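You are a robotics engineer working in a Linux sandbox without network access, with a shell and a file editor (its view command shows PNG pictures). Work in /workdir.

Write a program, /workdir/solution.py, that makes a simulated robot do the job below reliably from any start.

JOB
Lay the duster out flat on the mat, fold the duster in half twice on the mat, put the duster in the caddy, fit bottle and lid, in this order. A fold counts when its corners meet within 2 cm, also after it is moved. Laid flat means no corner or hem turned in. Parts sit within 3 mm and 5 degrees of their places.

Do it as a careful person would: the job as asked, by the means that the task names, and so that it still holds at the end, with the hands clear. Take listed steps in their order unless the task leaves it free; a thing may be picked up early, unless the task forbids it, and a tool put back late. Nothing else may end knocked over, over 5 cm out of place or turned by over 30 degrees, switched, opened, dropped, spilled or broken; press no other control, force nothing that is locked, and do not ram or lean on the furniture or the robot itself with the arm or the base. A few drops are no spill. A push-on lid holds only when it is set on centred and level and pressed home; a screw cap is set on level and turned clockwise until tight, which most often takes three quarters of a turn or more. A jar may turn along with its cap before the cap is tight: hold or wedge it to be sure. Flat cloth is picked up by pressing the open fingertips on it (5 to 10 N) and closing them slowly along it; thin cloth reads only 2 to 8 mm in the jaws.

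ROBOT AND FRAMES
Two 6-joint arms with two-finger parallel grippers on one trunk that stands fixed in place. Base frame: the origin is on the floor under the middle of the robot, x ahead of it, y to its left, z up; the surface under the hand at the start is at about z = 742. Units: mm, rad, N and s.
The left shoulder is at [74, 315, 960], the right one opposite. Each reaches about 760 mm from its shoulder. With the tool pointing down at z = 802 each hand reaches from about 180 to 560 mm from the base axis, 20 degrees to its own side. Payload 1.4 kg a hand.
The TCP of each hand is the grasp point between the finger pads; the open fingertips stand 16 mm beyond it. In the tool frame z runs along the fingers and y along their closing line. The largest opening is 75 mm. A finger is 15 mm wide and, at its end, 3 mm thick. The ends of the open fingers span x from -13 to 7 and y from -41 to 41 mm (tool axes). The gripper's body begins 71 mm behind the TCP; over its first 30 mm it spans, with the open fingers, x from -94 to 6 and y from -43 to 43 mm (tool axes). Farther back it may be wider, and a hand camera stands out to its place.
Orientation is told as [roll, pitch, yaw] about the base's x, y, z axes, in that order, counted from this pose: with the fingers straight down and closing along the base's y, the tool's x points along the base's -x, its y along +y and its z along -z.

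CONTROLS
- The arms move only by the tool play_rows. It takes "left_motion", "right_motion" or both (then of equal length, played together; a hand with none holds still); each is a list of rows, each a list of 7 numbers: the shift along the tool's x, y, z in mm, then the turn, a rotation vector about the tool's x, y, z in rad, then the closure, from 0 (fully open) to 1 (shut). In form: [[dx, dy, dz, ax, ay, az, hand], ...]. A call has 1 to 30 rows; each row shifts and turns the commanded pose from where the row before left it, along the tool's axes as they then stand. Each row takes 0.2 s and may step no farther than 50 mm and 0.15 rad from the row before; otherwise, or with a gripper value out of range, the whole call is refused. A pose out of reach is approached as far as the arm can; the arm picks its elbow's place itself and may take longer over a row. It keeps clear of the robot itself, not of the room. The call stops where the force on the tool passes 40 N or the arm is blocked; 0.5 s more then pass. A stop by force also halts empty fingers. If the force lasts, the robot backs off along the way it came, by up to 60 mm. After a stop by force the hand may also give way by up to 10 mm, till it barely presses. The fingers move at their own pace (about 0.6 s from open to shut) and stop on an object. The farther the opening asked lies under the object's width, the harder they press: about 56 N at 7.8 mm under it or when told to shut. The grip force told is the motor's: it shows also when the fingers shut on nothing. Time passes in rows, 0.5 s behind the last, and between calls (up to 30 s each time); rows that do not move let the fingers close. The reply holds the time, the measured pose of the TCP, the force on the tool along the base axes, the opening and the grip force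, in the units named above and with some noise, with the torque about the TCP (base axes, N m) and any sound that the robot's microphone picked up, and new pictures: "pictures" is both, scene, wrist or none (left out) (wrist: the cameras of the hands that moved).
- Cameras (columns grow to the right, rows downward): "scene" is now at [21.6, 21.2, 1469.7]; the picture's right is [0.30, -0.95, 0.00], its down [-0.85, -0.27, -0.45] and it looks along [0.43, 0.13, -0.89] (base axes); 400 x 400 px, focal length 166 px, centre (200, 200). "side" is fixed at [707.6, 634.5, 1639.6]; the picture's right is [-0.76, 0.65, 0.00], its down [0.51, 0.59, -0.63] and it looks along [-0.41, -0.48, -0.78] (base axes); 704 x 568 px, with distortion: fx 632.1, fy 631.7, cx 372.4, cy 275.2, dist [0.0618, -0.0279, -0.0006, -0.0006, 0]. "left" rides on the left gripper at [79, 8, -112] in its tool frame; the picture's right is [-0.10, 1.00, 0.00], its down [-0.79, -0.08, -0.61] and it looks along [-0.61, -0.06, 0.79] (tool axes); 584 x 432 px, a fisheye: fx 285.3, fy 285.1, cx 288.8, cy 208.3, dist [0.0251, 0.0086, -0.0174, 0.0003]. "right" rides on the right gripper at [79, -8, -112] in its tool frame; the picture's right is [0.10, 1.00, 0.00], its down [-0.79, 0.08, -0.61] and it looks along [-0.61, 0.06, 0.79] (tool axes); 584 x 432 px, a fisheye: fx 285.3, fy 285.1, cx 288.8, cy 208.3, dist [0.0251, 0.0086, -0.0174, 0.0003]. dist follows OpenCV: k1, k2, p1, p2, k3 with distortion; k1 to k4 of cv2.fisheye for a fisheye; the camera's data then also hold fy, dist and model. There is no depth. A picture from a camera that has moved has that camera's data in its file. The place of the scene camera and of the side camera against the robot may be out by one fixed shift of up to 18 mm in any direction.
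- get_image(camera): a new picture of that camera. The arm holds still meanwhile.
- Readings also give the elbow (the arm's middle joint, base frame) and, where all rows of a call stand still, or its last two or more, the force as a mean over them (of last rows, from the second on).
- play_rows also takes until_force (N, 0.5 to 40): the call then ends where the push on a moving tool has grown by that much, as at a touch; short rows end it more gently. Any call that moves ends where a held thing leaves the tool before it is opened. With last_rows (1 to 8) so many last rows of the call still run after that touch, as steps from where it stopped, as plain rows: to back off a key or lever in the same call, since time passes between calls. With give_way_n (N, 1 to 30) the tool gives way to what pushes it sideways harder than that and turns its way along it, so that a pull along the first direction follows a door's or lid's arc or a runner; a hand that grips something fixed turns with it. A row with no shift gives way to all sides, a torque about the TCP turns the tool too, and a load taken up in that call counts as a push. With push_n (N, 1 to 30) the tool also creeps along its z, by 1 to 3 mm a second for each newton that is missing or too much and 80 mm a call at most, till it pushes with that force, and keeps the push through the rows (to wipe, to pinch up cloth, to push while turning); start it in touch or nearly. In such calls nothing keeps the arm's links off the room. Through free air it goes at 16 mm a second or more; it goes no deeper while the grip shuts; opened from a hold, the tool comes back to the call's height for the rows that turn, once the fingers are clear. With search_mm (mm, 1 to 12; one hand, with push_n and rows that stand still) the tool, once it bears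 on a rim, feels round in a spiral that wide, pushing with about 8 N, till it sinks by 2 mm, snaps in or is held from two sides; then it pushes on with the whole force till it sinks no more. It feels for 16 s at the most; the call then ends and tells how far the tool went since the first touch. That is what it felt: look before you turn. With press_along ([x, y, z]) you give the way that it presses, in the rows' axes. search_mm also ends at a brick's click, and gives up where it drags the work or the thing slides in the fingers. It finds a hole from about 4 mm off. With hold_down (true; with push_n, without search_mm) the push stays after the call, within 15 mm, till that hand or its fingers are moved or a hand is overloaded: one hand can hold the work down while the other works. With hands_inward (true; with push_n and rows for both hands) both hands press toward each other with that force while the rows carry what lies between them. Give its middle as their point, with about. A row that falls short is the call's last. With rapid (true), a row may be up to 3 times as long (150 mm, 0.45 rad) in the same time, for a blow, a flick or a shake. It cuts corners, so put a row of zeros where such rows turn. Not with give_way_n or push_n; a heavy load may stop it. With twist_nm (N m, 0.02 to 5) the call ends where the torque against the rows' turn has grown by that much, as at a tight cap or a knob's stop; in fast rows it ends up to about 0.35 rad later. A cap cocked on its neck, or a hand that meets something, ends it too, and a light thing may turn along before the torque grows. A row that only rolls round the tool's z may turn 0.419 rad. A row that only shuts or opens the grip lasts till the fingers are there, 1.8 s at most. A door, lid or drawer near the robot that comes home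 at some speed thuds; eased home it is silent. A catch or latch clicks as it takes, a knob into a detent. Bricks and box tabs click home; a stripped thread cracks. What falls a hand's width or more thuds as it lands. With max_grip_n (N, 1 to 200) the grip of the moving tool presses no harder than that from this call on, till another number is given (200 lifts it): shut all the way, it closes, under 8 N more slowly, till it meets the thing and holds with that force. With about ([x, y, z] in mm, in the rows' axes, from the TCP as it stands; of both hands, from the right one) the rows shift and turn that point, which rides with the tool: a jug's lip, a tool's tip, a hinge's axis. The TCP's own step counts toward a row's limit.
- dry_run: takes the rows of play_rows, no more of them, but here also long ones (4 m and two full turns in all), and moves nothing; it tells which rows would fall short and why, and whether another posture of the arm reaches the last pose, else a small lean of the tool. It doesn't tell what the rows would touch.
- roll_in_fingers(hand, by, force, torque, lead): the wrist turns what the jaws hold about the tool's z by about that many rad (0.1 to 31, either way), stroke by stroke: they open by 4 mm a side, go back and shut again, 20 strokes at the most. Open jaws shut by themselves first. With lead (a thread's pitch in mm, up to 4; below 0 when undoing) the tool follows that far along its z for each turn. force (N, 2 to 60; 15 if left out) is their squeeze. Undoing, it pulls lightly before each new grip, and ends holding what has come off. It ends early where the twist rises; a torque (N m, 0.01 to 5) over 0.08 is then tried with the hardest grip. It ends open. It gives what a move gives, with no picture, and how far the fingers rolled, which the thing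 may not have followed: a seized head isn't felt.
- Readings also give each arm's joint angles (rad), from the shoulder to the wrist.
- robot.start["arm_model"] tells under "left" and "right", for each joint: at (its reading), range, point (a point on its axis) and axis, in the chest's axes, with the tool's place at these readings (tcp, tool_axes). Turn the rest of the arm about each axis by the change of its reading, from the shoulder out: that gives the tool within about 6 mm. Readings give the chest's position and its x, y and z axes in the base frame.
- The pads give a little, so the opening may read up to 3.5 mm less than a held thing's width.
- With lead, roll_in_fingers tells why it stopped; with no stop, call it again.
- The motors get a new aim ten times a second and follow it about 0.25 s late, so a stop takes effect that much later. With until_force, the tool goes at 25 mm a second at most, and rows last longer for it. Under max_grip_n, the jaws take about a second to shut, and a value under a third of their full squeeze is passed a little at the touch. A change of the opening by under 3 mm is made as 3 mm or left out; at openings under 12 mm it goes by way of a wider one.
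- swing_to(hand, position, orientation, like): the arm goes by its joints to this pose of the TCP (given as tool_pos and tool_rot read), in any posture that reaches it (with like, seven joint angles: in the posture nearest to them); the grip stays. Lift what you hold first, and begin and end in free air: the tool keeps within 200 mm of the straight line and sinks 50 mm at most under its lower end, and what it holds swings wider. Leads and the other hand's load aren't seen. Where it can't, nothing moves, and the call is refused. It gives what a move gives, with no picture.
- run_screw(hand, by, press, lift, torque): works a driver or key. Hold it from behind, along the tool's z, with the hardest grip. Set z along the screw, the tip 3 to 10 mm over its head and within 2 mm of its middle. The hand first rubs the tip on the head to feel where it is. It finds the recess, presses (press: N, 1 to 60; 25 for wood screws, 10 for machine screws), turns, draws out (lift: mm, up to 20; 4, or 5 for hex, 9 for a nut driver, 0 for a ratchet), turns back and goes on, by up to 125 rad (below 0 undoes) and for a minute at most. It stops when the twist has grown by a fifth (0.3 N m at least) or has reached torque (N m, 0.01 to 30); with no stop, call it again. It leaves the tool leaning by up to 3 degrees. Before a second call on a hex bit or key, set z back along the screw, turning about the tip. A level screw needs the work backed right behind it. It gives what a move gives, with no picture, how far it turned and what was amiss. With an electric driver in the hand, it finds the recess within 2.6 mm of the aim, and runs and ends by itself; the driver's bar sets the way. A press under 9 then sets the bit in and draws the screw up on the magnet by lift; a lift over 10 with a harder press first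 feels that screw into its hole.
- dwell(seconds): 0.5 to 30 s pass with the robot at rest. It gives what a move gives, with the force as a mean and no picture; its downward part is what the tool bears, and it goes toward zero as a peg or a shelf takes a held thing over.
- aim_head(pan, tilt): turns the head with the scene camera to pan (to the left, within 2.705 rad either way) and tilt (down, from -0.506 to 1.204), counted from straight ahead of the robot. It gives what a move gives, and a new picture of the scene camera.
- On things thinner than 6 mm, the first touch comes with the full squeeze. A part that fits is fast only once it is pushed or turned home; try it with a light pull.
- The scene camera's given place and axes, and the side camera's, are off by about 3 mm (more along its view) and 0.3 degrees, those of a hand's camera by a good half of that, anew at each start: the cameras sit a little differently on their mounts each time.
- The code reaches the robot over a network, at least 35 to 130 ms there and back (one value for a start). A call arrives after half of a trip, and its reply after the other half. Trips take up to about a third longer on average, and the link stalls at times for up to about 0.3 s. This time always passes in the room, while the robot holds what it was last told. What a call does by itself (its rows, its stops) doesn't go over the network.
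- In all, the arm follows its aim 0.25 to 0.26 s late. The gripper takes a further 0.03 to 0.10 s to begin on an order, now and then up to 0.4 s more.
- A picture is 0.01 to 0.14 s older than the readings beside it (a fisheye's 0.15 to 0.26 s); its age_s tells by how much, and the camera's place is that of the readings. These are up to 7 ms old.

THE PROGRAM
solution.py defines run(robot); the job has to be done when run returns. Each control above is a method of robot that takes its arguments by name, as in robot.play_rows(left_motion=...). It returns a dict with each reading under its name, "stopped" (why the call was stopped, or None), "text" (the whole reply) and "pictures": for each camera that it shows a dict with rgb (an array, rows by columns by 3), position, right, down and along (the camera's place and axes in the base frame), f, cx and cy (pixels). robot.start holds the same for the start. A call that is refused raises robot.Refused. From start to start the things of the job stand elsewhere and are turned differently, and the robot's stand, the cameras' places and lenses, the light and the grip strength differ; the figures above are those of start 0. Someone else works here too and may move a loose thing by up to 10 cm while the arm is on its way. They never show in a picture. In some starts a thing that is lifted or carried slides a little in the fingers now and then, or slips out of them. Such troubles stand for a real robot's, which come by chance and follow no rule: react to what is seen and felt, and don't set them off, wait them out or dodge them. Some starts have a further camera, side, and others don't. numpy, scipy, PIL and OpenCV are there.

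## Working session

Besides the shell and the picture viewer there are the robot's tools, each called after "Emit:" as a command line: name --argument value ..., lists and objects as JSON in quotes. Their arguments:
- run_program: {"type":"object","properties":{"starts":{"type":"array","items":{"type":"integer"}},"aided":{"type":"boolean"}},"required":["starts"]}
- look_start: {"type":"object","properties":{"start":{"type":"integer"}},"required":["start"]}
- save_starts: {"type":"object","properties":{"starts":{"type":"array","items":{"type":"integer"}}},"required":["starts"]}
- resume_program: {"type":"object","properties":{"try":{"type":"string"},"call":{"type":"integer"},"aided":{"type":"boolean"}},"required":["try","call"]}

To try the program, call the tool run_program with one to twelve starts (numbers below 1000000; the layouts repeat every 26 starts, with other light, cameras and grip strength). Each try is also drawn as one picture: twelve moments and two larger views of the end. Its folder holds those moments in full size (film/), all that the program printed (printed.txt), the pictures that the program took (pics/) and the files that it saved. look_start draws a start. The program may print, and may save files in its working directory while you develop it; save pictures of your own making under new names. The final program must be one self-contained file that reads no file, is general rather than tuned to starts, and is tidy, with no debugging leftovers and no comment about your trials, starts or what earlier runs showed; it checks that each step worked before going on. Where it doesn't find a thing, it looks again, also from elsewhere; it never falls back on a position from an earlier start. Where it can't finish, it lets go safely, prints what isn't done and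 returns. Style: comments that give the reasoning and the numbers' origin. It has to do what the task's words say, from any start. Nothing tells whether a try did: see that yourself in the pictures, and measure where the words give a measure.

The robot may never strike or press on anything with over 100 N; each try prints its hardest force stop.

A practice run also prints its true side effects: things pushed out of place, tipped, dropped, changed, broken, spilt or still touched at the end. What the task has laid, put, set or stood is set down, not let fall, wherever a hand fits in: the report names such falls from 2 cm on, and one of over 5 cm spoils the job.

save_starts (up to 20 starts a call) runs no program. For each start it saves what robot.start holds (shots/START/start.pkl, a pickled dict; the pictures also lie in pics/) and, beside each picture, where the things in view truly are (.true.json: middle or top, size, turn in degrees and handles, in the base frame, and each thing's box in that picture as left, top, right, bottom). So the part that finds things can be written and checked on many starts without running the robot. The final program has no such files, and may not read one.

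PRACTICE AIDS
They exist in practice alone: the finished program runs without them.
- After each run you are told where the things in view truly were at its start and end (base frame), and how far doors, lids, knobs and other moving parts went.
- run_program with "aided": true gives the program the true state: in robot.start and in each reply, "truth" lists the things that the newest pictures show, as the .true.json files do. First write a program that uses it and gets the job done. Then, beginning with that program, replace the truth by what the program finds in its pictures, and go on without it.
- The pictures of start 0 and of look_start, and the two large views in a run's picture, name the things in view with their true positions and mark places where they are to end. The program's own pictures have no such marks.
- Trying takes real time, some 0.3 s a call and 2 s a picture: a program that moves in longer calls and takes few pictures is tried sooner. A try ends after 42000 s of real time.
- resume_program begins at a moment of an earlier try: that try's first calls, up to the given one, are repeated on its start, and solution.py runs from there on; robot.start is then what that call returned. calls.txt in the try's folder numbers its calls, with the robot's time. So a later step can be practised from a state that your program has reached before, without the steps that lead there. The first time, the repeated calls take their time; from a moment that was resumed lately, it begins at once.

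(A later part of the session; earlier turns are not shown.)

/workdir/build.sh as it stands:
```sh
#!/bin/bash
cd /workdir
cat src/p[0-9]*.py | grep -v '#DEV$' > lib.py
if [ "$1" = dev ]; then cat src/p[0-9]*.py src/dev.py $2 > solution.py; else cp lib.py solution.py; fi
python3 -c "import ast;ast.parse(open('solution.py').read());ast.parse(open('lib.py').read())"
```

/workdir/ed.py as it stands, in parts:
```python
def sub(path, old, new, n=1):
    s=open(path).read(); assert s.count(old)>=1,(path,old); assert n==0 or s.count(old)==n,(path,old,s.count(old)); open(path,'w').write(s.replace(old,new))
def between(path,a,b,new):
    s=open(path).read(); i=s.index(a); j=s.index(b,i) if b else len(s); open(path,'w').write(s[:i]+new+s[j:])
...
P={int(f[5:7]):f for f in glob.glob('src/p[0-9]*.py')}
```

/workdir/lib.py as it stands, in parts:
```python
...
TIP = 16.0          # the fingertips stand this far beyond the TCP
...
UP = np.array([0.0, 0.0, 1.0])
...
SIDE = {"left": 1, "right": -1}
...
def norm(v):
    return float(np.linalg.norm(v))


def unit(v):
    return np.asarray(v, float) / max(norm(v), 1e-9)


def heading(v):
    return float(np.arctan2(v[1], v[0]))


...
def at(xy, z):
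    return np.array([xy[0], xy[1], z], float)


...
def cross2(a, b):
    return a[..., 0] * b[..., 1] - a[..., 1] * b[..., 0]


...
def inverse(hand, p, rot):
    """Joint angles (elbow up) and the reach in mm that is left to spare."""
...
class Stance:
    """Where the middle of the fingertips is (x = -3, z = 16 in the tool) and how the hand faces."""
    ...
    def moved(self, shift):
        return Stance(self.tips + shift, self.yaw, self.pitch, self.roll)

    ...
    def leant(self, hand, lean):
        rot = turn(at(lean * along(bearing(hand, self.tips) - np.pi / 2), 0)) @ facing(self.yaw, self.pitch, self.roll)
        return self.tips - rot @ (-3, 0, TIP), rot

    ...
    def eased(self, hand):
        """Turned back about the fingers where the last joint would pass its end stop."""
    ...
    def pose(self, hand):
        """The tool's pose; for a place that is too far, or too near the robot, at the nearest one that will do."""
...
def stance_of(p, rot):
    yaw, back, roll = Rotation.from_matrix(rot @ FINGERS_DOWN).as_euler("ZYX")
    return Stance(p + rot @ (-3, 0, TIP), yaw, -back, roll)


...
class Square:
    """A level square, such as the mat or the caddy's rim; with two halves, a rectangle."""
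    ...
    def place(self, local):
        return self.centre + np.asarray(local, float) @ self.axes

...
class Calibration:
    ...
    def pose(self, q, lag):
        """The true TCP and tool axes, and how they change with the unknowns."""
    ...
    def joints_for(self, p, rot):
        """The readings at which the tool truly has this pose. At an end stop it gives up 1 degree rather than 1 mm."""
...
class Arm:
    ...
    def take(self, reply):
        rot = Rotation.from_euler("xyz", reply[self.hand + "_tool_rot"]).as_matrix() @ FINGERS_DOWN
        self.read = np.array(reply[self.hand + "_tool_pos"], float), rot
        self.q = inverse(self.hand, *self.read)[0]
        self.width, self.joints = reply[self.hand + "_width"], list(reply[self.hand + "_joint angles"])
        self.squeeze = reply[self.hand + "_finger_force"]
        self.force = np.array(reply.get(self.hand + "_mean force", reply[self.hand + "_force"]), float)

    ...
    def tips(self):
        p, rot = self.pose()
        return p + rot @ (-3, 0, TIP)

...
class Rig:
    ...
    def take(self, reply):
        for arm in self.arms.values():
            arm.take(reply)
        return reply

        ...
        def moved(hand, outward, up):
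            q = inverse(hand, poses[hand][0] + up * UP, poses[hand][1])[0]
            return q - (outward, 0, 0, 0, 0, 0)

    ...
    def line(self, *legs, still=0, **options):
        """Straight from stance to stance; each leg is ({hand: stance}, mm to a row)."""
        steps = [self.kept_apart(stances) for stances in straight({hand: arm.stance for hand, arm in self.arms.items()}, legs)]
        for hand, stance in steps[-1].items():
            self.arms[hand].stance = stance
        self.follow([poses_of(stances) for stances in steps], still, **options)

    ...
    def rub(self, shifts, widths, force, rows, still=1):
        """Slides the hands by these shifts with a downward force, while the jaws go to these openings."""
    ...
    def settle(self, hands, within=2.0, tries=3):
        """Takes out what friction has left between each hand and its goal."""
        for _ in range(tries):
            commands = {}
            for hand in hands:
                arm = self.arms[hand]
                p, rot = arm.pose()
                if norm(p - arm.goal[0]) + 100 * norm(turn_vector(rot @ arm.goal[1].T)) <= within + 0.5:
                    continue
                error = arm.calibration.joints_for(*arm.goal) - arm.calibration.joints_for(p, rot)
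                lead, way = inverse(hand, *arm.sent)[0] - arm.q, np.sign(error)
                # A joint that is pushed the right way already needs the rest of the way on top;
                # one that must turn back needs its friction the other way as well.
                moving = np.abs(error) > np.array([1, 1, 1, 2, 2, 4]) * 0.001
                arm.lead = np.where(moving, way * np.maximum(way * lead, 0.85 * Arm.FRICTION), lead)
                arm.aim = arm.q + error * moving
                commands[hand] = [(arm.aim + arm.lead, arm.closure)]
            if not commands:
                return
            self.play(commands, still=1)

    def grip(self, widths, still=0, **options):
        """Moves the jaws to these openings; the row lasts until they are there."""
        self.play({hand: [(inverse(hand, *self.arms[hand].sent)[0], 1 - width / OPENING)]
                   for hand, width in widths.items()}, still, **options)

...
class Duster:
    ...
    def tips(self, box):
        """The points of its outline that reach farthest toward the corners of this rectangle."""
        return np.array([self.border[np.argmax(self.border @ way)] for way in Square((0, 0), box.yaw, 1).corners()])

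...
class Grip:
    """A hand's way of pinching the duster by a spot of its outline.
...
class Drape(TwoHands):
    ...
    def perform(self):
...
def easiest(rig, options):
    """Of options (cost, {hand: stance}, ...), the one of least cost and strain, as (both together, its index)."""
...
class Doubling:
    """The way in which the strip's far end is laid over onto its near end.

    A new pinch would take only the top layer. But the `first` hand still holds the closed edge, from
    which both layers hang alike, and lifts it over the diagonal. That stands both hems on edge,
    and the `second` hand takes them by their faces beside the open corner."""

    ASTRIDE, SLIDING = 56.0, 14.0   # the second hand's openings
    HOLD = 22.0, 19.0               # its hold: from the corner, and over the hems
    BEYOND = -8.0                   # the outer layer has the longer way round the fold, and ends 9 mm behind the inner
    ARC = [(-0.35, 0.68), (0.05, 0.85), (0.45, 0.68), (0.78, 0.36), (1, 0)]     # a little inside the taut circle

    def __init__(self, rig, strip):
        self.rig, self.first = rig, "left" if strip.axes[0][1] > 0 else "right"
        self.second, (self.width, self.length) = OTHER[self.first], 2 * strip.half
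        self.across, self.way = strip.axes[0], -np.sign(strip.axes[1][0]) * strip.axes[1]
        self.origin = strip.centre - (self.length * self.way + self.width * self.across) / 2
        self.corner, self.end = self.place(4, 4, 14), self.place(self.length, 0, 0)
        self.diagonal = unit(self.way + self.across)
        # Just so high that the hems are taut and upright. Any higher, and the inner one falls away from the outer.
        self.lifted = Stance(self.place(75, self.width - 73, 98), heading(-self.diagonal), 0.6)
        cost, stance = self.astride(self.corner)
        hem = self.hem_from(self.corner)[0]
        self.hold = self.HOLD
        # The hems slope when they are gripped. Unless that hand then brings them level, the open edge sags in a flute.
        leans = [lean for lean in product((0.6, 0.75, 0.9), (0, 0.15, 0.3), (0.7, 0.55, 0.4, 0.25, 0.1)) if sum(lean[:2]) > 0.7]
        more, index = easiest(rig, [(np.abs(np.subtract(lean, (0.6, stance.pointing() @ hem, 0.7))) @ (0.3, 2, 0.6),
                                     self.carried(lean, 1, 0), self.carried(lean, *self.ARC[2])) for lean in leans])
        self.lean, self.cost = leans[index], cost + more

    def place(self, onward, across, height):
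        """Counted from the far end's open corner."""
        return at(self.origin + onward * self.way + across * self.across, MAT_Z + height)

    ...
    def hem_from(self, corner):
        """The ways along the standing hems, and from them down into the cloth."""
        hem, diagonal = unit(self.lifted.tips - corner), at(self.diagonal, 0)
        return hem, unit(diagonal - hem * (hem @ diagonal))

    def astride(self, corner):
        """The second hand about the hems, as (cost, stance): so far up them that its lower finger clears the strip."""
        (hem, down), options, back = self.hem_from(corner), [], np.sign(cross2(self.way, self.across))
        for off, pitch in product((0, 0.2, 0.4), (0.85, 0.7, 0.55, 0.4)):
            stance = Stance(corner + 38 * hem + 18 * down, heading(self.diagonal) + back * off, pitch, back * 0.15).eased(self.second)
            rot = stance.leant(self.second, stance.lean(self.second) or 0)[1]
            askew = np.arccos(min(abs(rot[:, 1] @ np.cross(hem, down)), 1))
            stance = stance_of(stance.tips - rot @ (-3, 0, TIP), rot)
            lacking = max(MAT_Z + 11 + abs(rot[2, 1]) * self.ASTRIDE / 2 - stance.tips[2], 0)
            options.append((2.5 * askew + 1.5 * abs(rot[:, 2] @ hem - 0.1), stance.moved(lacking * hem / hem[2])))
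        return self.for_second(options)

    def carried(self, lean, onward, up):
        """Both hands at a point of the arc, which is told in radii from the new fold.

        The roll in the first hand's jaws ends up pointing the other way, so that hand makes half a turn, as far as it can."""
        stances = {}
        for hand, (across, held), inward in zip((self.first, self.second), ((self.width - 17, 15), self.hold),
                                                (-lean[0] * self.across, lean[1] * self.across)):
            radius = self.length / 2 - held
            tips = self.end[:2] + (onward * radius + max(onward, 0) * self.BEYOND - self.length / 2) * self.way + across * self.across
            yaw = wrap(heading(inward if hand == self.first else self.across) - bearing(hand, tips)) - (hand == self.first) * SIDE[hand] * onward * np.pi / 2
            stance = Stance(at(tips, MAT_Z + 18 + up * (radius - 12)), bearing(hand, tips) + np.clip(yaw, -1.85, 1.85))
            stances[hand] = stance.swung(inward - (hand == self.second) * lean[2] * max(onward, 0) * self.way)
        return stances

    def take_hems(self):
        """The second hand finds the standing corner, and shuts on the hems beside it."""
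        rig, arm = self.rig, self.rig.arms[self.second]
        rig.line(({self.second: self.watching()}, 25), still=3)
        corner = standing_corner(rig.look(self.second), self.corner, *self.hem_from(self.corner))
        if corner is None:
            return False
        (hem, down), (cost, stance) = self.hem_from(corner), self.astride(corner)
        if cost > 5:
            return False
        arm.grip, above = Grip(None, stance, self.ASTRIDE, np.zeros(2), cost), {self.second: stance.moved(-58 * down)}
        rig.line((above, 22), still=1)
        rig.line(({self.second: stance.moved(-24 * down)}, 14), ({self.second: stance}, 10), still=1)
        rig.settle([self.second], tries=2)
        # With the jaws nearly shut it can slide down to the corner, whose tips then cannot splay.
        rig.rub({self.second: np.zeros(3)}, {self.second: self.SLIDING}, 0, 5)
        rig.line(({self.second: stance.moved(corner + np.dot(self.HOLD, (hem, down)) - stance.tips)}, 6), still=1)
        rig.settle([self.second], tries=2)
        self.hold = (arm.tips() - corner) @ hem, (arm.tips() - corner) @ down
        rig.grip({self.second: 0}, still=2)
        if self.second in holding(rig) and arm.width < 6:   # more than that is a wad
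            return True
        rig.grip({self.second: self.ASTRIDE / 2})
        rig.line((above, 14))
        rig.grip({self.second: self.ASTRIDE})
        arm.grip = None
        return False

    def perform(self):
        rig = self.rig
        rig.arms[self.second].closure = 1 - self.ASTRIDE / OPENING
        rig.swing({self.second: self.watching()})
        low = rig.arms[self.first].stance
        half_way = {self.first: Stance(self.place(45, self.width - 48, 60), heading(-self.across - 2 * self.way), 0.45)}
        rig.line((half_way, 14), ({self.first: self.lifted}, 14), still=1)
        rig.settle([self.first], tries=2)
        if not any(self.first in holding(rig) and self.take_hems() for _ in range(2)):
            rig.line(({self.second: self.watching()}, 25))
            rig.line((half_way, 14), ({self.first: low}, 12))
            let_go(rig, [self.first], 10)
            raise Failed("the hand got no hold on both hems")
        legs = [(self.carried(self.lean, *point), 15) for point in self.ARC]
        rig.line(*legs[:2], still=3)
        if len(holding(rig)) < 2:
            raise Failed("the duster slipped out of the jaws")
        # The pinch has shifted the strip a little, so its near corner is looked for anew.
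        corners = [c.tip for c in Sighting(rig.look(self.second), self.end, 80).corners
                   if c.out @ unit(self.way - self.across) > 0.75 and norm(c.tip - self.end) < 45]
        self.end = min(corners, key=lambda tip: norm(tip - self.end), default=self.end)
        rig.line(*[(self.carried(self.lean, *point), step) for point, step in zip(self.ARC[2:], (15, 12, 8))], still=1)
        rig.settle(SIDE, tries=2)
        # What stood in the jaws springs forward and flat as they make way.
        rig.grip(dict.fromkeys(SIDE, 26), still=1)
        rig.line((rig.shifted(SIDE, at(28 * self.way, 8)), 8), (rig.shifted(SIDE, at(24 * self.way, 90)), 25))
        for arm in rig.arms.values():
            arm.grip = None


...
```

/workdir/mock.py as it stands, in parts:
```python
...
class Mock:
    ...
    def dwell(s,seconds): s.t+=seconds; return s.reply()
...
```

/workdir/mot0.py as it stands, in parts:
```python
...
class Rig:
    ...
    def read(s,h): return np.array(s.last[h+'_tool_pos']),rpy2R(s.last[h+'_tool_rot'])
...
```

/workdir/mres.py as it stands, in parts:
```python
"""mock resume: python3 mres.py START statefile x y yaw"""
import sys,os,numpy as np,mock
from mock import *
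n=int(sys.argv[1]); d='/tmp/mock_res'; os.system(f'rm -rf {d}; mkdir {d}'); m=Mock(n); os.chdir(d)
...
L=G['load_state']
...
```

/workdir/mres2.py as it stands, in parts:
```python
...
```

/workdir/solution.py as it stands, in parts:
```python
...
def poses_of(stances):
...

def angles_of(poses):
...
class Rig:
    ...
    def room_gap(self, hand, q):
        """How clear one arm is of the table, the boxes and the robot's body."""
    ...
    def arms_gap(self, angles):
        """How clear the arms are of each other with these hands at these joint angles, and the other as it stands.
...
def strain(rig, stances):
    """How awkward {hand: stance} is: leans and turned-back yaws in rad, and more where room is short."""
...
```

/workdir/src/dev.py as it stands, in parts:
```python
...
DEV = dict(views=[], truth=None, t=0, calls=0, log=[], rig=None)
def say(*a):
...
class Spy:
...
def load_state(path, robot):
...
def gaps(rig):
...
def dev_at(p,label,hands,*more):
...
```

```bash
cd /workdir; cat ed.py; cat > /tmp/p.py <<'E'
from ed import *
between(P[9], '    ASTRIDE, SLIDING = 56.0', '    BEYOND = -8.0', '''    ASTRIDE, SLIDING = 64.0, 14.0   # the second hand's openings
    CATCH = 52.0, 26.0              # where it comes astride: from the corner, and over the hems
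    HOLD = 22.0, 19.0               # where it shuts
    RISE = 14.0                     # by this the corner rises in between
    LIFT = 86.0, 83.0, 101.0 #DEV
''')
sub(P[9], '''        self.corner, self.end = self.place(4, 4, 14), self.place(self.length, 0, 0)
        self.diagonal = unit(self.way + self.across)
''', '''        self.corner, self.end = self.place(7, 2, 17), self.place(self.length, 0, 0)
        self.diagonal, self.onward = unit(self.way + self.across), at(unit(self.way - self.across), 0)
''')
sub(P[9], "Stance(self.place(75, self.width - 73, 98), heading(-self.diagonal), 0.6)", "Stance(self.place(self.LIFT[0], self.width - self.LIFT[1], self.LIFT[2]), heading(-self.diagonal), 0.6)")
sub(P[9], "cost, stance = self.astride(self.corner)\n", "cost, stance, _ = self.astride(self.corner)\n")
between(P[9], '    def astride(self, corner):', '    def carried(', '''    def astride(self, corner):
        """The second hand's stances about the hems and beside the risen corner, as (cost, the one, the other)."""
        (hem, down), options, back = self.hem_from(corner), [], np.sign(cross2(self.way, self.across))
        rise = self.RISE * (self.onward + UP)
        places = corner + np.dot(self.CATCH, (hem, down)) - 5 * self.onward, corner + rise + np.dot(self.HOLD, (hem, down))
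        for off, pitch, roll in product((0.2, 0.45, 0.7), (0.7, 0.55, 0.4), (0.15, 0.25)):
            stances = [Stance(tips, heading(self.diagonal) + back * off, pitch, back * roll).eased(self.second) for tips in places]
            # It must not turn while it slides, so it leans for the farther place from the start.
            lean, stance = max(((stance.lean(self.second) or 0, stance) for stance in stances), key=lambda pair: pair[0])
            rot = stance.leant(self.second, lean)[1]
            catch, hold = (stance_of(tips - rot @ (-3, 0, TIP), rot) for tips in places)
            cost = 1.5 * np.arccos(min(abs(rot[:, 1] @ self.onward), 1)) + 1.5 * abs(rot[:, 2] @ hem) + 3 * abs(rot[2, 1])
            options.append((cost, {self.first: self.lifted, self.second: catch}, {self.first: self.lifted.moved(rise), self.second: hold}))
        cost, index = easiest(self.rig, options)
        return cost, options[index][1][self.second], options[index][2]

''')
between(P[9], "        (hem, down), (cost, stance) = self.hem_from(corner)", "        rig.grip({self.second: 0}, still=2)", '''        (hem, down), (cost, stance, risen) = self.hem_from(corner), self.astride(corner)
        if cost > 6:
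            return False
        arm.grip, above = Grip(None, stance, self.ASTRIDE, np.zeros(2), cost), {self.second: stance.moved(-62 * down)}
        rig.line((above, 22), still=1)
        rig.line(({self.second: stance.moved(-24 * down)}, 14), ({self.second: stance}, 10), still=1)
        rig.settle([self.second], tries=2)
        dev_at(self, 'astride', [self.second], 'err', (arm.tips() - stance.tips).round().tolist(), 'cost', float(cost), 'level', float(arm.pose()[1][:, 2] @ hem), 'askew', float(np.arccos(abs(arm.pose()[1][:, 1] @ np.cross(hem, down)))), 'roll', float(arm.pose()[1][2, 1])) #DEV
        # Between the nearly shut jaws the layers can't fall apart, so the first hand can draw the corner up clear of the strip.
        rig.rub({self.second: 5 * self.onward}, {self.second: self.SLIDING}, 0, 5)
        dev_at(self, 'loose', []) #DEV
        rig.line((risen, 5), still=1)
        rig.settle(SIDE, tries=2)
        corner = corner + rig.arms[self.first].tips() - self.lifted.tips
        self.hold = (arm.tips() - corner) @ hem, (arm.tips() - corner) @ down
        dev_at(self, 'slid', [self.second], np.array(self.hold)) #DEV
''')
sub(P[9], "        rig.line((above, 14))\n", "        rig.line(({**above, self.first: self.lifted}, 14))\n")
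sub(P[3], '''                if norm(p - arm.goal[0]) + 100''', '''                say('  settle', hand, _, 'err', p - arm.goal[0], 'q', 1000 * (arm.calibration.joints_for(*arm.goal) - arm.calibration.joints_for(p, rot)), 'lead', 1000 * (inverse(hand, *arm.sent)[0] - arm.q), 'elbow', float(arm.q[2])) #DEV
                if norm(p - arm.goal[0]) + 100''')
E
python3 /tmp/p.py 2>&1 || (cp /tmp/p.py pp.py; python3 pp.py); grep -n "FOLD size" runs/050_start80/dev.txt | head -1; sed -n '/^\[168 /,/^\[173 /p' runs/050_start80/dev.txt | cut -c1-150; sed -n 168,176p runs/050_start80/calls.txt | cut -c1-150
```

```text
def sub(path, old, new, n=1):
    s=open(path).read(); assert s.count(old)>=1,(path,old); assert n==0 or s.count(old)==n,(path,old,s.count(old)); open(path,'w').write(s.replace(old,new))
def between(path,a,b,new):
    s=open(path).read(); i=s.index(a); j=s.index(b,i) if b else len(s); open(path,'w').write(s[:i]+new+s[j:])
import glob
P={int(f[5:7]):f for f in glob.glob('src/p[0-9]*.py')}
93:[168 375s] FOLD size [144.8 298.4] at [442.2  48. ] yaw 4.63 stray -4.15 11.78 spread 0.50 gaps [  6.8 297.2  12.5 291.1 303.3 285. ] top 765.00 open 0.51
[168 375s] view 32 fold_twice right 295 [ 0.2 -0.8 -0.4 -0.1 -0.1 -0.1] [[605, 106, 743], [599, 107, 746], [303, 134, 745], [315, 131, 743]] 0.51
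[168 375s] FOLD size [144.8 298.4] at [442.2  48. ] yaw 4.63 stray -4.15 11.78 spread 0.50 gaps [  6.8 297.2  12.5 291.1 303.3 285. ] top 765.00 open 
[170 379s] view 33 look_at left 156 [-0.8 -0.7  0.4 -0.   0.  -0.1] [[605, 106, 743], [599, 107, 746], [304, 134, 745], [315, 131, 743]] 0.51
[170 379s] CLOSE strip1 33
[172 384s] view 34 look_at left 233 [ 0.3 -0.3 -0.  -0.  -0.  -0.2] [[605, 106, 743], [599, 107, 746], [304, 134, 746], [315, 131, 743]] 0.51
[172 384s] CLOSE strip-1 34
[172 384s] STATE 1_172
[172 384s] doubling right cost 2.03 lean (0.75, 0.15, 0.55) origin [596.7 108.3] way [-99.7   7.9]
[173 387s] AT before moving [0, 1] [[-5, 5, 1], [2, 5, 4]] static [[287, 4, 1], [298, 1, 4]] A [[27, 137, 8]] B [[32, -44, 68]] w 2.00 56.10 F 
168 375.6 s get_image
169 379.2 s play_rows
170 379.4 s get_image
171 383.7 s play_rows
172 383.8 s get_image
173 386.7 s play_rows
174 390.4 s play_rows
175 391.4 s play_rows
176 392.4 s play_rows
```

```bash
cd /workdir; cat > x3.py <<'E'
def resumed(robot, path, span):
    rig = load_state(path, robot); rig.take(robot.start); DEV['rig'] = rig; DEV['t'] = robot.start['t']; DEV['limit'] = DEV['t']+span
    DEV['side'] = not os.getcwd().startswith('/tmp/mock'); return rig
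def run(robot):
    robot = Spy(robot); DEV['V'] = {}
    try:
        rig = resumed(robot, '/workdir/runs/050_start80/state_1_172.pkl', 130)
        if not DEV['side']: globals()['standing_corner'] = lambda v, g, *a: g; globals()['holding'] = lambda rig: [*SIDE]
        d = Doubling(rig, Square((442.2, 48.0), 4.633, (72.4, 149.2))); d.perform()
        rig.robot.dwell(seconds=1.5); dev_at(d, 'after', [d.second]); say('GAPS', gaps(rig))
    except TimeUp: say('TIME UP')
    except Failed as f: say('FAILED', f)
E
./build.sh dev x3.py; time python3 mres2.py 2 /workdir/runs/050_start80/state_1_172.pkl 442 48 4.63 73 | cut -c1-250
```

```text
[0 0s] doubling right cost 3.88 lean (0.9, 0, 0.55) origin [596.7 108.3] way [-99.7   7.9]
[1 2s] AT before moving [0, 1] [[80, 3, 2], [80, 3, 2]] static [[80, 3, 2], [80, 3, 2]] A [[24, 143, -3]] B [[35, -36, 60]] w 75.00 64.00 F 
[2 6s]   settle right 0 err [-2.7  3.   5.3] q [ -5.  18. -16.  11.  10.   9.] lead [-0. -0.  0. -0. -0. -0.] elbow 1.25
[3 7s]   settle right 1 err [ 2.2 -2.6 -4.5] q [  4.2 -15.3  13.6  -9.4  -8.5  -7.6] lead [ 0. -0.  0. -0.  0.  0.] elbow 1.22
[6 10s] AT lifted moving [0, 1] [[80, 3, 2], [80, 3, 2]] static [[80, 3, 2], [80, 3, 2]] A [[89, 59, 106]] B [[35, -36, 60]] w 4.60 64.00 F  [[7, 2, 17]]
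[8 15s]   settle left 0 err [ 2.1 -1.7 -5.9] q [ -5. -18.  16.  11. -10.  -9.] lead [ 0. -0.  0. -0.  0. -0.] elbow 0.70
[9 16s]   settle left 1 err [-1.9  1.5  5. ] q [  4.2  15.3 -13.6  -9.3   8.5   7.6] lead [-0.  0. -0.  0. -0. -0.] elbow 0.73
[11 17s] AT astride moving [0, 1] [[80, 3, 2], [80, 3, 2]] static [[80, 3, 2], [80, 3, 2]] A [[89, 59, 106]] B [[43, 45, 26]] w 4.60 64.00 F  err [2.0, -1.0, -5.0] cost 3.16 level -0.04 askew 0.54 roll 0.11
[12 19s] AT loose moving [0, 1] [[80, 3, 2], [80, 3, 2]] static [[80, 3, 2], [80, 3, 2]] A [[89, 59, 106]] B [[50, 36, 35]] w 4.60 14.00 F 
[13 21s]   settle left 0 err [3.  3.6 4.4] q [  5.  18. -16.  11. -10.   9.] lead [ 0. -0.  0.  0.  0.  0.] elbow 0.75
[13 21s]   settle right 0 err [ 1.6  3.3 14.2] q [ -5.  18.  16. -11. -10.  -9.] lead [ 0. -0.  0. -0.  0. -0.] elbow 1.19
[14 22s]   settle left 1 err [-2.6 -3.  -3.7] q [ -4.3 -15.3  13.6  -9.3   8.5  -7.6] lead [ 0.  0. -0.  0.  0.  0.] elbow 0.72
[14 22s]   settle right 1 err [ -1.6  -3.  -12. ] q [  4.3 -15.3 -13.6   9.3   8.5   7.6] lead [ 0. -0.  0. -0.  0.  0.] elbow 1.22
[16 23s] AT slid moving [0, 1] [[80, 3, 2], [80, 3, 2]] static [[80, 3, 2], [80, 3, 2]] A [[95, 49, 127]] B [[35, 9, 35]] w 4.60 14.00 F  [15.6 24.8]
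[17 24s] AT shut moving [0, 1] [[80, 3, 2], [80, 3, 2]] static [[80, 3, 2], [80, 3, 2]] A [[95, 49, 127]] B [[35, 9, 35]] w 4.60 4.60 F 
[19 29s] AT top moving [0, 1] [[203, 20, 90], [203, 20, 90]] static [[203, 20, 90], [203, 20, 90]] A [[159, 126, 127]] B [[156, 16, 117]] w 4.60 4.60 F ([0.0, 0.0, 0.0], [0.0, 0.0, 0.0]) 0 [[298, 0, 0]]
[20 33s]   settle left 0 err [-5.3  6.2 -6.6] q [ -5. -18. -16.  11. -10.  -9.] lead [ 0. -0. -0.  0. -0.  0.] elbow 2.47
[20 33s]   settle right 0 err [-6.  -5.3 -8.1] q [ -5. -18. -16.  11. -10.   9.] lead [-0.  0.  0.  0.  0. -0.] elbow 2.63
[21 34s]   settle left 1 err [ 4.4 -5.1  5.9] q [ 4.3 15.3 13.6 -9.3  8.5  7.7] lead [ 0.  0. -0.  0.  0.  0.] elbow 2.44
[21 34s]   settle right 1 err [5.  4.3 7.1] q [ 4.2 15.3 13.6 -9.4  8.5 -7.6] lead [ 0.  0.  0. -0.  0.  0.] elbow 2.60
[23 35s] AT laid moving [0, 1] [[326, 14, -17], [326, 14, -17]] static [[326, 14, -17], [326, 14, -17]] A [[280, 133, 11]] B [[271, 11, 12]] w 4.60 4.60 F ([0.0, 0.0, 0.0], [0.0, 0.0, 0.0])
[27 41s] AT after moving [0, 1] [[80, 3, 2], [80, 3, 2]] static [[80, 3, 2], [80, 3, 2]] A [[296, 123, 119]] B [[286, 20, 116]] w 26.00 26.00 F 
[27 41s] GAPS [0. 0. 0. 0. 0. 0.]
real	0m3.783s
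user	0m4.856s
sys	0m0.318s
```

```bash
cd /workdir; cat > t93.py <<'E'
import os,sys
G={'__name__':'sol'}; os.chdir('/tmp'); exec(compile(open('/workdir/solution.py').read(),'s','exec'),G); globals().update(G)
rig=load_state('/workdir/runs/050_start80/state_1_172.pkl',None)
d=Doubling(rig, Square((442.2, 48.0), 4.633, (72.4, 149.2)))
c,s,r=d.astride(d.corner); hem,down=d.hem_from(d.corner)
print(c,s.yaw-heading(d.diagonal),s.pitch,s.roll)
for st in ({d.first:d.lifted,d.second:s.moved(-62*down)},{d.first:d.lifted,d.second:s.moved(-24*down)},{d.first:d.lifted,d.second:s},r):
    a=angles_of(poses_of(st)); print(rig.arms_gap(a),[rig.room_gap(h,q) for h,q in a.items()],[x.lean(h) for h,x in st.items()],strain(rig,st))
E
python3 t93.py
```

```text
2.855094131435258 0.44999999999999973 0.6999999999999998 0.1499999999999999
11.924928027502403 [np.float64(125.79400044652417), np.float64(95.90241690091284)] [np.float64(0.0), np.float64(0.09062500000000001)] 0.09062500000000001
-1.7060579178490656 [np.float64(125.79400044652417), np.float64(68.66431849628077)] [np.float64(0.0), np.float64(0.0125)] 0.4390144794622664
-11.631268293413605 [np.float64(125.79400044652417), np.float64(51.01210711000306)] [np.float64(0.0), np.float64(0.0)] 2.9078170733534012
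16.49055069340052 [np.float64(137.18996048367512), np.float64(50.83328251926298)] [np.float64(0.0), np.float64(0.0)] 0.0
```

```bash
cd /workdir; cat >> t93.py <<'E'
for p in (0.6,0.7,0.8,0.9,1.0):
  for dy in (0,-0.3,0.3):
    L=Stance(d.lifted.tips,d.lifted.yaw+dy,p); a=angles_of(poses_of({d.first:L,d.second:s})); print(p,dy,round(rig.arms_gap(a)),[round(rig.room_gap(h,q)) for h,q in a.items()],L.lean(d.first),np.round(a[d.first],2))
E
python3 t93.py | tail -15
```

```text
0.6 0 -12 [126, 51] 0.0 [ 0.67  0.82  1.23  0.48  1.55 -0.03]
0.6 -0.3 -16 [133, 51] 0.0 [0.71 0.84 1.2  0.52 1.74 0.25]
0.6 0.3 -8 [107, 51] 0.0 [ 0.63  0.85  1.18  0.55  1.36 -0.32]
0.7 0 -8 [113, 51] 0.0 [ 0.66  0.75  1.42  0.27  1.54 -0.03]
0.7 -0.3 -14 [122, 51] 0.0 [0.72 0.76 1.39 0.31 1.77 0.24]
0.7 0.3 -3 [93, 51] 0.0 [ 0.61  0.77  1.37  0.34  1.32 -0.31]
0.8 0 -3 [101, 51] 0.0 [ 0.66  0.69  1.58  0.07  1.54 -0.03]
0.8 -0.3 -10 [107, 51] 0.0 [0.73 0.71 1.55 0.11 1.8  0.23]
0.8 0.3 0 [79, 51] 0.0 [ 0.6   0.72  1.52  0.14  1.28 -0.29]
0.9 0 1 [91, 51] 0.0 [ 0.66  0.66  1.72 -0.13  1.54 -0.03]
0.9 -0.3 -7 [91, 51] 0.0 [ 0.74  0.67  1.68 -0.09  1.83  0.21]
0.9 0.3 3 [67, 51] 0.0 [ 0.59  0.68  1.66 -0.06  1.25 -0.27]
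1.0 0 4 [75, 51] 0.0 [ 0.66  0.64  1.84 -0.34  1.53 -0.03]
1.0 -0.3 -3 [75, 51] 0.0 [ 0.75  0.66  1.8  -0.29  1.86  0.19]
1.0 0.3 6 [57, 51] 0.0 [ 0.57  0.67  1.78 -0.26  1.21 -0.24]
```

```bash
cd /workdir; cat > pp.py <<'E'
from ed import *
sub(P[9], "self.LIFT[2]), heading(-self.diagonal), 0.6)", "self.LIFT[2]), heading(-self.diagonal), 0.88)")
sub(P[9], "heading(-self.across - 2 * self.way), 0.45)", "heading(-self.across - 2 * self.way), 0.55)")
sub(P[9], "CATCH = 52.0, 26.0 ", "CATCH = 48.0, 25.0 ")
E
python3 pp.py; ./build.sh dev x3.py; python3 t93.py | head -5
```

```text
1.4011855947585574 0.44999999999999973 0.6999999999999998 0.1499999999999999
39.788490759016966 [np.float64(93.33429574512003), np.float64(93.98581297133876)] [np.float64(0.0), np.float64(0.1)] 0.1
18.35081188917374 [np.float64(93.33429574512003), np.float64(66.65128854114141)] [np.float64(0.0), np.float64(0.021875000000000002)] 0.021875000000000002
3.3164491193411862 [np.float64(93.33429574512003), np.float64(49.171323556279276)] [np.float64(0.0), np.float64(0.0)] 0.0
26.42646294575144 [np.float64(108.04966857000215), np.float64(50.83328251926298)] [np.float64(0.0), np.float64(0.0)] 0.0
```

Emit:
resume_program --try "050_start80" --call 172 --aided true

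```text
start 80: the program ran to its end; ended at 434 s after 30 calls; force stops 0; side effects: none; picture: runs/051_start80/film.png
truly, at the start (base frame, mm): duster middle [542.0, 91.0, 765.0], its own corners [[535.0, 91.0, 743.0], [545.0, -10.0, 750.0], [521.0, 119.0, 774.0], [565.0, 200.0, 744.0]], 22% lying open; mat top [480.0, 100.0, 742.0], turned -90.0 degrees; caddy top [440.0, -245.0, 744.0], turned -90.0 degrees; polish bottle middle [553.0, 457.0, 792.0], turned -142.0 degrees; caddy lid middle [397.0, 516.0, 760.0], turned -178.0 degrees; caddy middle [464.0, -245.0, 767.0], turned -90.0 degrees
truly, at the end (base frame, mm): duster middle [373.0, 56.0, 746.0], its own corners [[316.0, 135.0, 751.0], [310.0, 132.0, 746.0], [311.0, 135.0, 745.0], [319.0, 133.0, 743.0]], 26% lying open; mat top [480.0, 100.0, 742.0], turned -90.0 degrees; caddy top [440.0, -245.0, 744.0], turned -90.0 degrees; polish bottle middle [553.0, 457.0, 792.0], turned -142.0 degrees; caddy lid middle [397.0, 516.0, 760.0], turned -178.0 degrees; caddy middle [464.0, -245.0, 767.0], turned -90.0 degrees
```

```bash
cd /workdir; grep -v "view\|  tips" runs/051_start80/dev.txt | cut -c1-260
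```

```text
[0 384s] doubling right cost 2.35 lean (0.75, 0.15, 0.55) origin [596.7 108.3] way [-99.7   7.9]
[1 386s] AT before moving [0, 1] [[-5, 6, 1], [1, 5, 4]] static [[286, 4, 1], [298, 1, 4]] A [[27, 138, 8]] B [[32, -42, 68]] w 2.00 63.60 F 
[2 392s]   settle right 0 err [-3.5 -5.3 -9.2] q [  1.4  -8.1  -5.2 -18.7  -9.9 -10.1] lead [  4.4 -24.5  10.2 -29.2 -17.7 -16.6] elbow 1.65
[3 393s]   settle right 1 err [ 0.  -1.  -1.8] q [ 1.9 -1.6 -5.8  7.6  3.8  7.5] lead [  5.8 -26.  -17.9 -21.7 -14.4 -10. ] elbow 1.65
[7 395s] AT lifted moving [0, 1] [[0, -3, 23], [10, -6, 22]] static [[286, 4, 1], [298, 1, 4]] A [[86, 61, 101]] B [[35, -41, 67]] w 2.00 63.60 F  [[2, -5, 25]]
[9 401s]   settle left 0 err [-1.4  0.2 -3.6] q [  1.1 -10.5   5.2  -5.9   5.    4.3] lead [  4.  -26.2  20.4 -16.2  12.6  11.6] elbow 0.90
[10 402s]   settle left 1 err [-2.   0.9 -6. ] q [  1.1 -10.4  -3.3   3.6   1.8  -6.7] lead [  4.9 -35.7  17.2 -12.7  14.1   5.8] elbow 0.91
[12 403s] AT astride moving [0, 1] [[1, -5, 25], [12, -8, 23]] static [[286, 4, 1], [298, 1, 4]] A [[86, 60, 103]] B [[38, 35, 31]] w 2.00 63.60 F  err [-0.0, 1.0, -1.0] cost 1.34 level -0.07 askew 0.54 roll 0.13
[13 405s] AT loose moving [0, 1] [[15, -17, 24], [22, -15, 21]] static [[286, 4, 1], [298, 1, 4]] A [[86, 60, 103]] B [[44, 33, 23]] w 2.00 13.70 F 
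[14 407s]   settle left 0 err [-1.4 -3.4  1.5] q [-8.7 -0.3  8.5 -9.5 -5.7 -2.6] lead [ -9.1  16.3  -7.2   1.4 -13.2 -10.1] elbow 0.83
[14 407s]   settle right 0 err [ 0.5 -4.7 -7.5] q [ 6.7 -9.8 -7.9  4.7 -1.4 -2.2] lead [  8.1 -26.1 -22.6  15.5   7.6   5.9] elbow 1.64
[15 408s]   settle left 1 err [-0.1 -0.1 -2.2] q [-2.1 -7.3  7.8 -4.  -6.6  0.9] lead [-10.6   9.8  20.4 -12.8 -18.7  -7. ] elbow 0.83
[15 408s]   settle right 1 err [-0.1 -0.7 -1. ] q [ 0.8 -1.8  2.2 -5.4 -1.  -3.8] lead [  8.7 -27.8 -20.5  10.1   8.    4.5] elbow 1.63
[17 409s] AT slid moving [0, 1] [[20, -25, 37], [30, -25, 32]] static [[286, 4, 1], [298, 1, 4]] A [[96, 52, 114]] B [[35, 4, 31]] w 2.00 13.70 F  [20.  22.6]
[18 415s] AT shut moving [0, 1] [[32, -27, 32], [34, -25, 29]] static [[286, 4, 1], [296, 2, 5]] A [[96, 51, 116]] B [[38, 5, 28]] w 2.00 2.80 F 
[21 420s] AT top moving [0, 1] [[157, -4, 129], [159, -3, 125]] static [[283, 2, 1], [290, 0, 5]] A [[158, 129, 120]] B [[156, 22, 107]] w 2.00 2.80 F ([7.0, 2.0, 0.0], [8.0, -4.0, 0.0]) 1 [[291, 3, 2]]
[22 425s]   settle left 0 err [-3.1 -1.3 -5.4] q [  1.4 -14.1  -1.9   7.2  25.3   5.6] lead [ 4.3  3.6 13.6 -3.7 29.9 12.7] elbow 2.55
[22 425s]   settle right 0 err [-1.2 -1.4  0.6] q [ 3.9  5.9 -5.7 -1.6  7.9 -7.9] lead [  6.1  22.4   9.8 -12.4  15.9 -14.6] elbow 2.46
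[23 426s]   settle left 1 err [ 0.3 -1.1 -2.4] q [ -2.5 -14.    5.2   6.5  -2.5  -5.3] lead [  2.6 -26.9  -7.5  15.   27.8   8.1] elbow 2.54
[23 426s]   settle right 1 err [ 0.4  1.  -0.8] q [-4.4 -6.  -0.6 13.6 -7.  -6.6] lead [  3.1  16.8 -13.    2.6   9.7 -20.4] elbow 2.46
[26 428s] AT laid moving [0, 1] [[274, 1, 36], [273, 1, 32]] static [[283, 1, 1], [291, 0, 6]] A [[268, 130, 17]] B [[260, 24, 18]] w 2.10 2.80 F ([-3.0, -3.0, 3.0], [3.0, -4.0, -4.0])
[30 434s] AT after moving [0, 1] [[286, 0, 9], [292, 3, 4]] static [[283, 1, 1], [291, 0, 3]] A [[288, 123, 115]] B [[279, 31, 110]] w 26.00 25.80 F 
[30 434s] GAPS [8.4 3.3 8.5 8.8 7.8 9.5]
```

```bash
cd /workdir; python3 pv.py 051 4 80 'near|take_hems|_side|perform' 'doubling' 12 400
```

```text
(no output)
```

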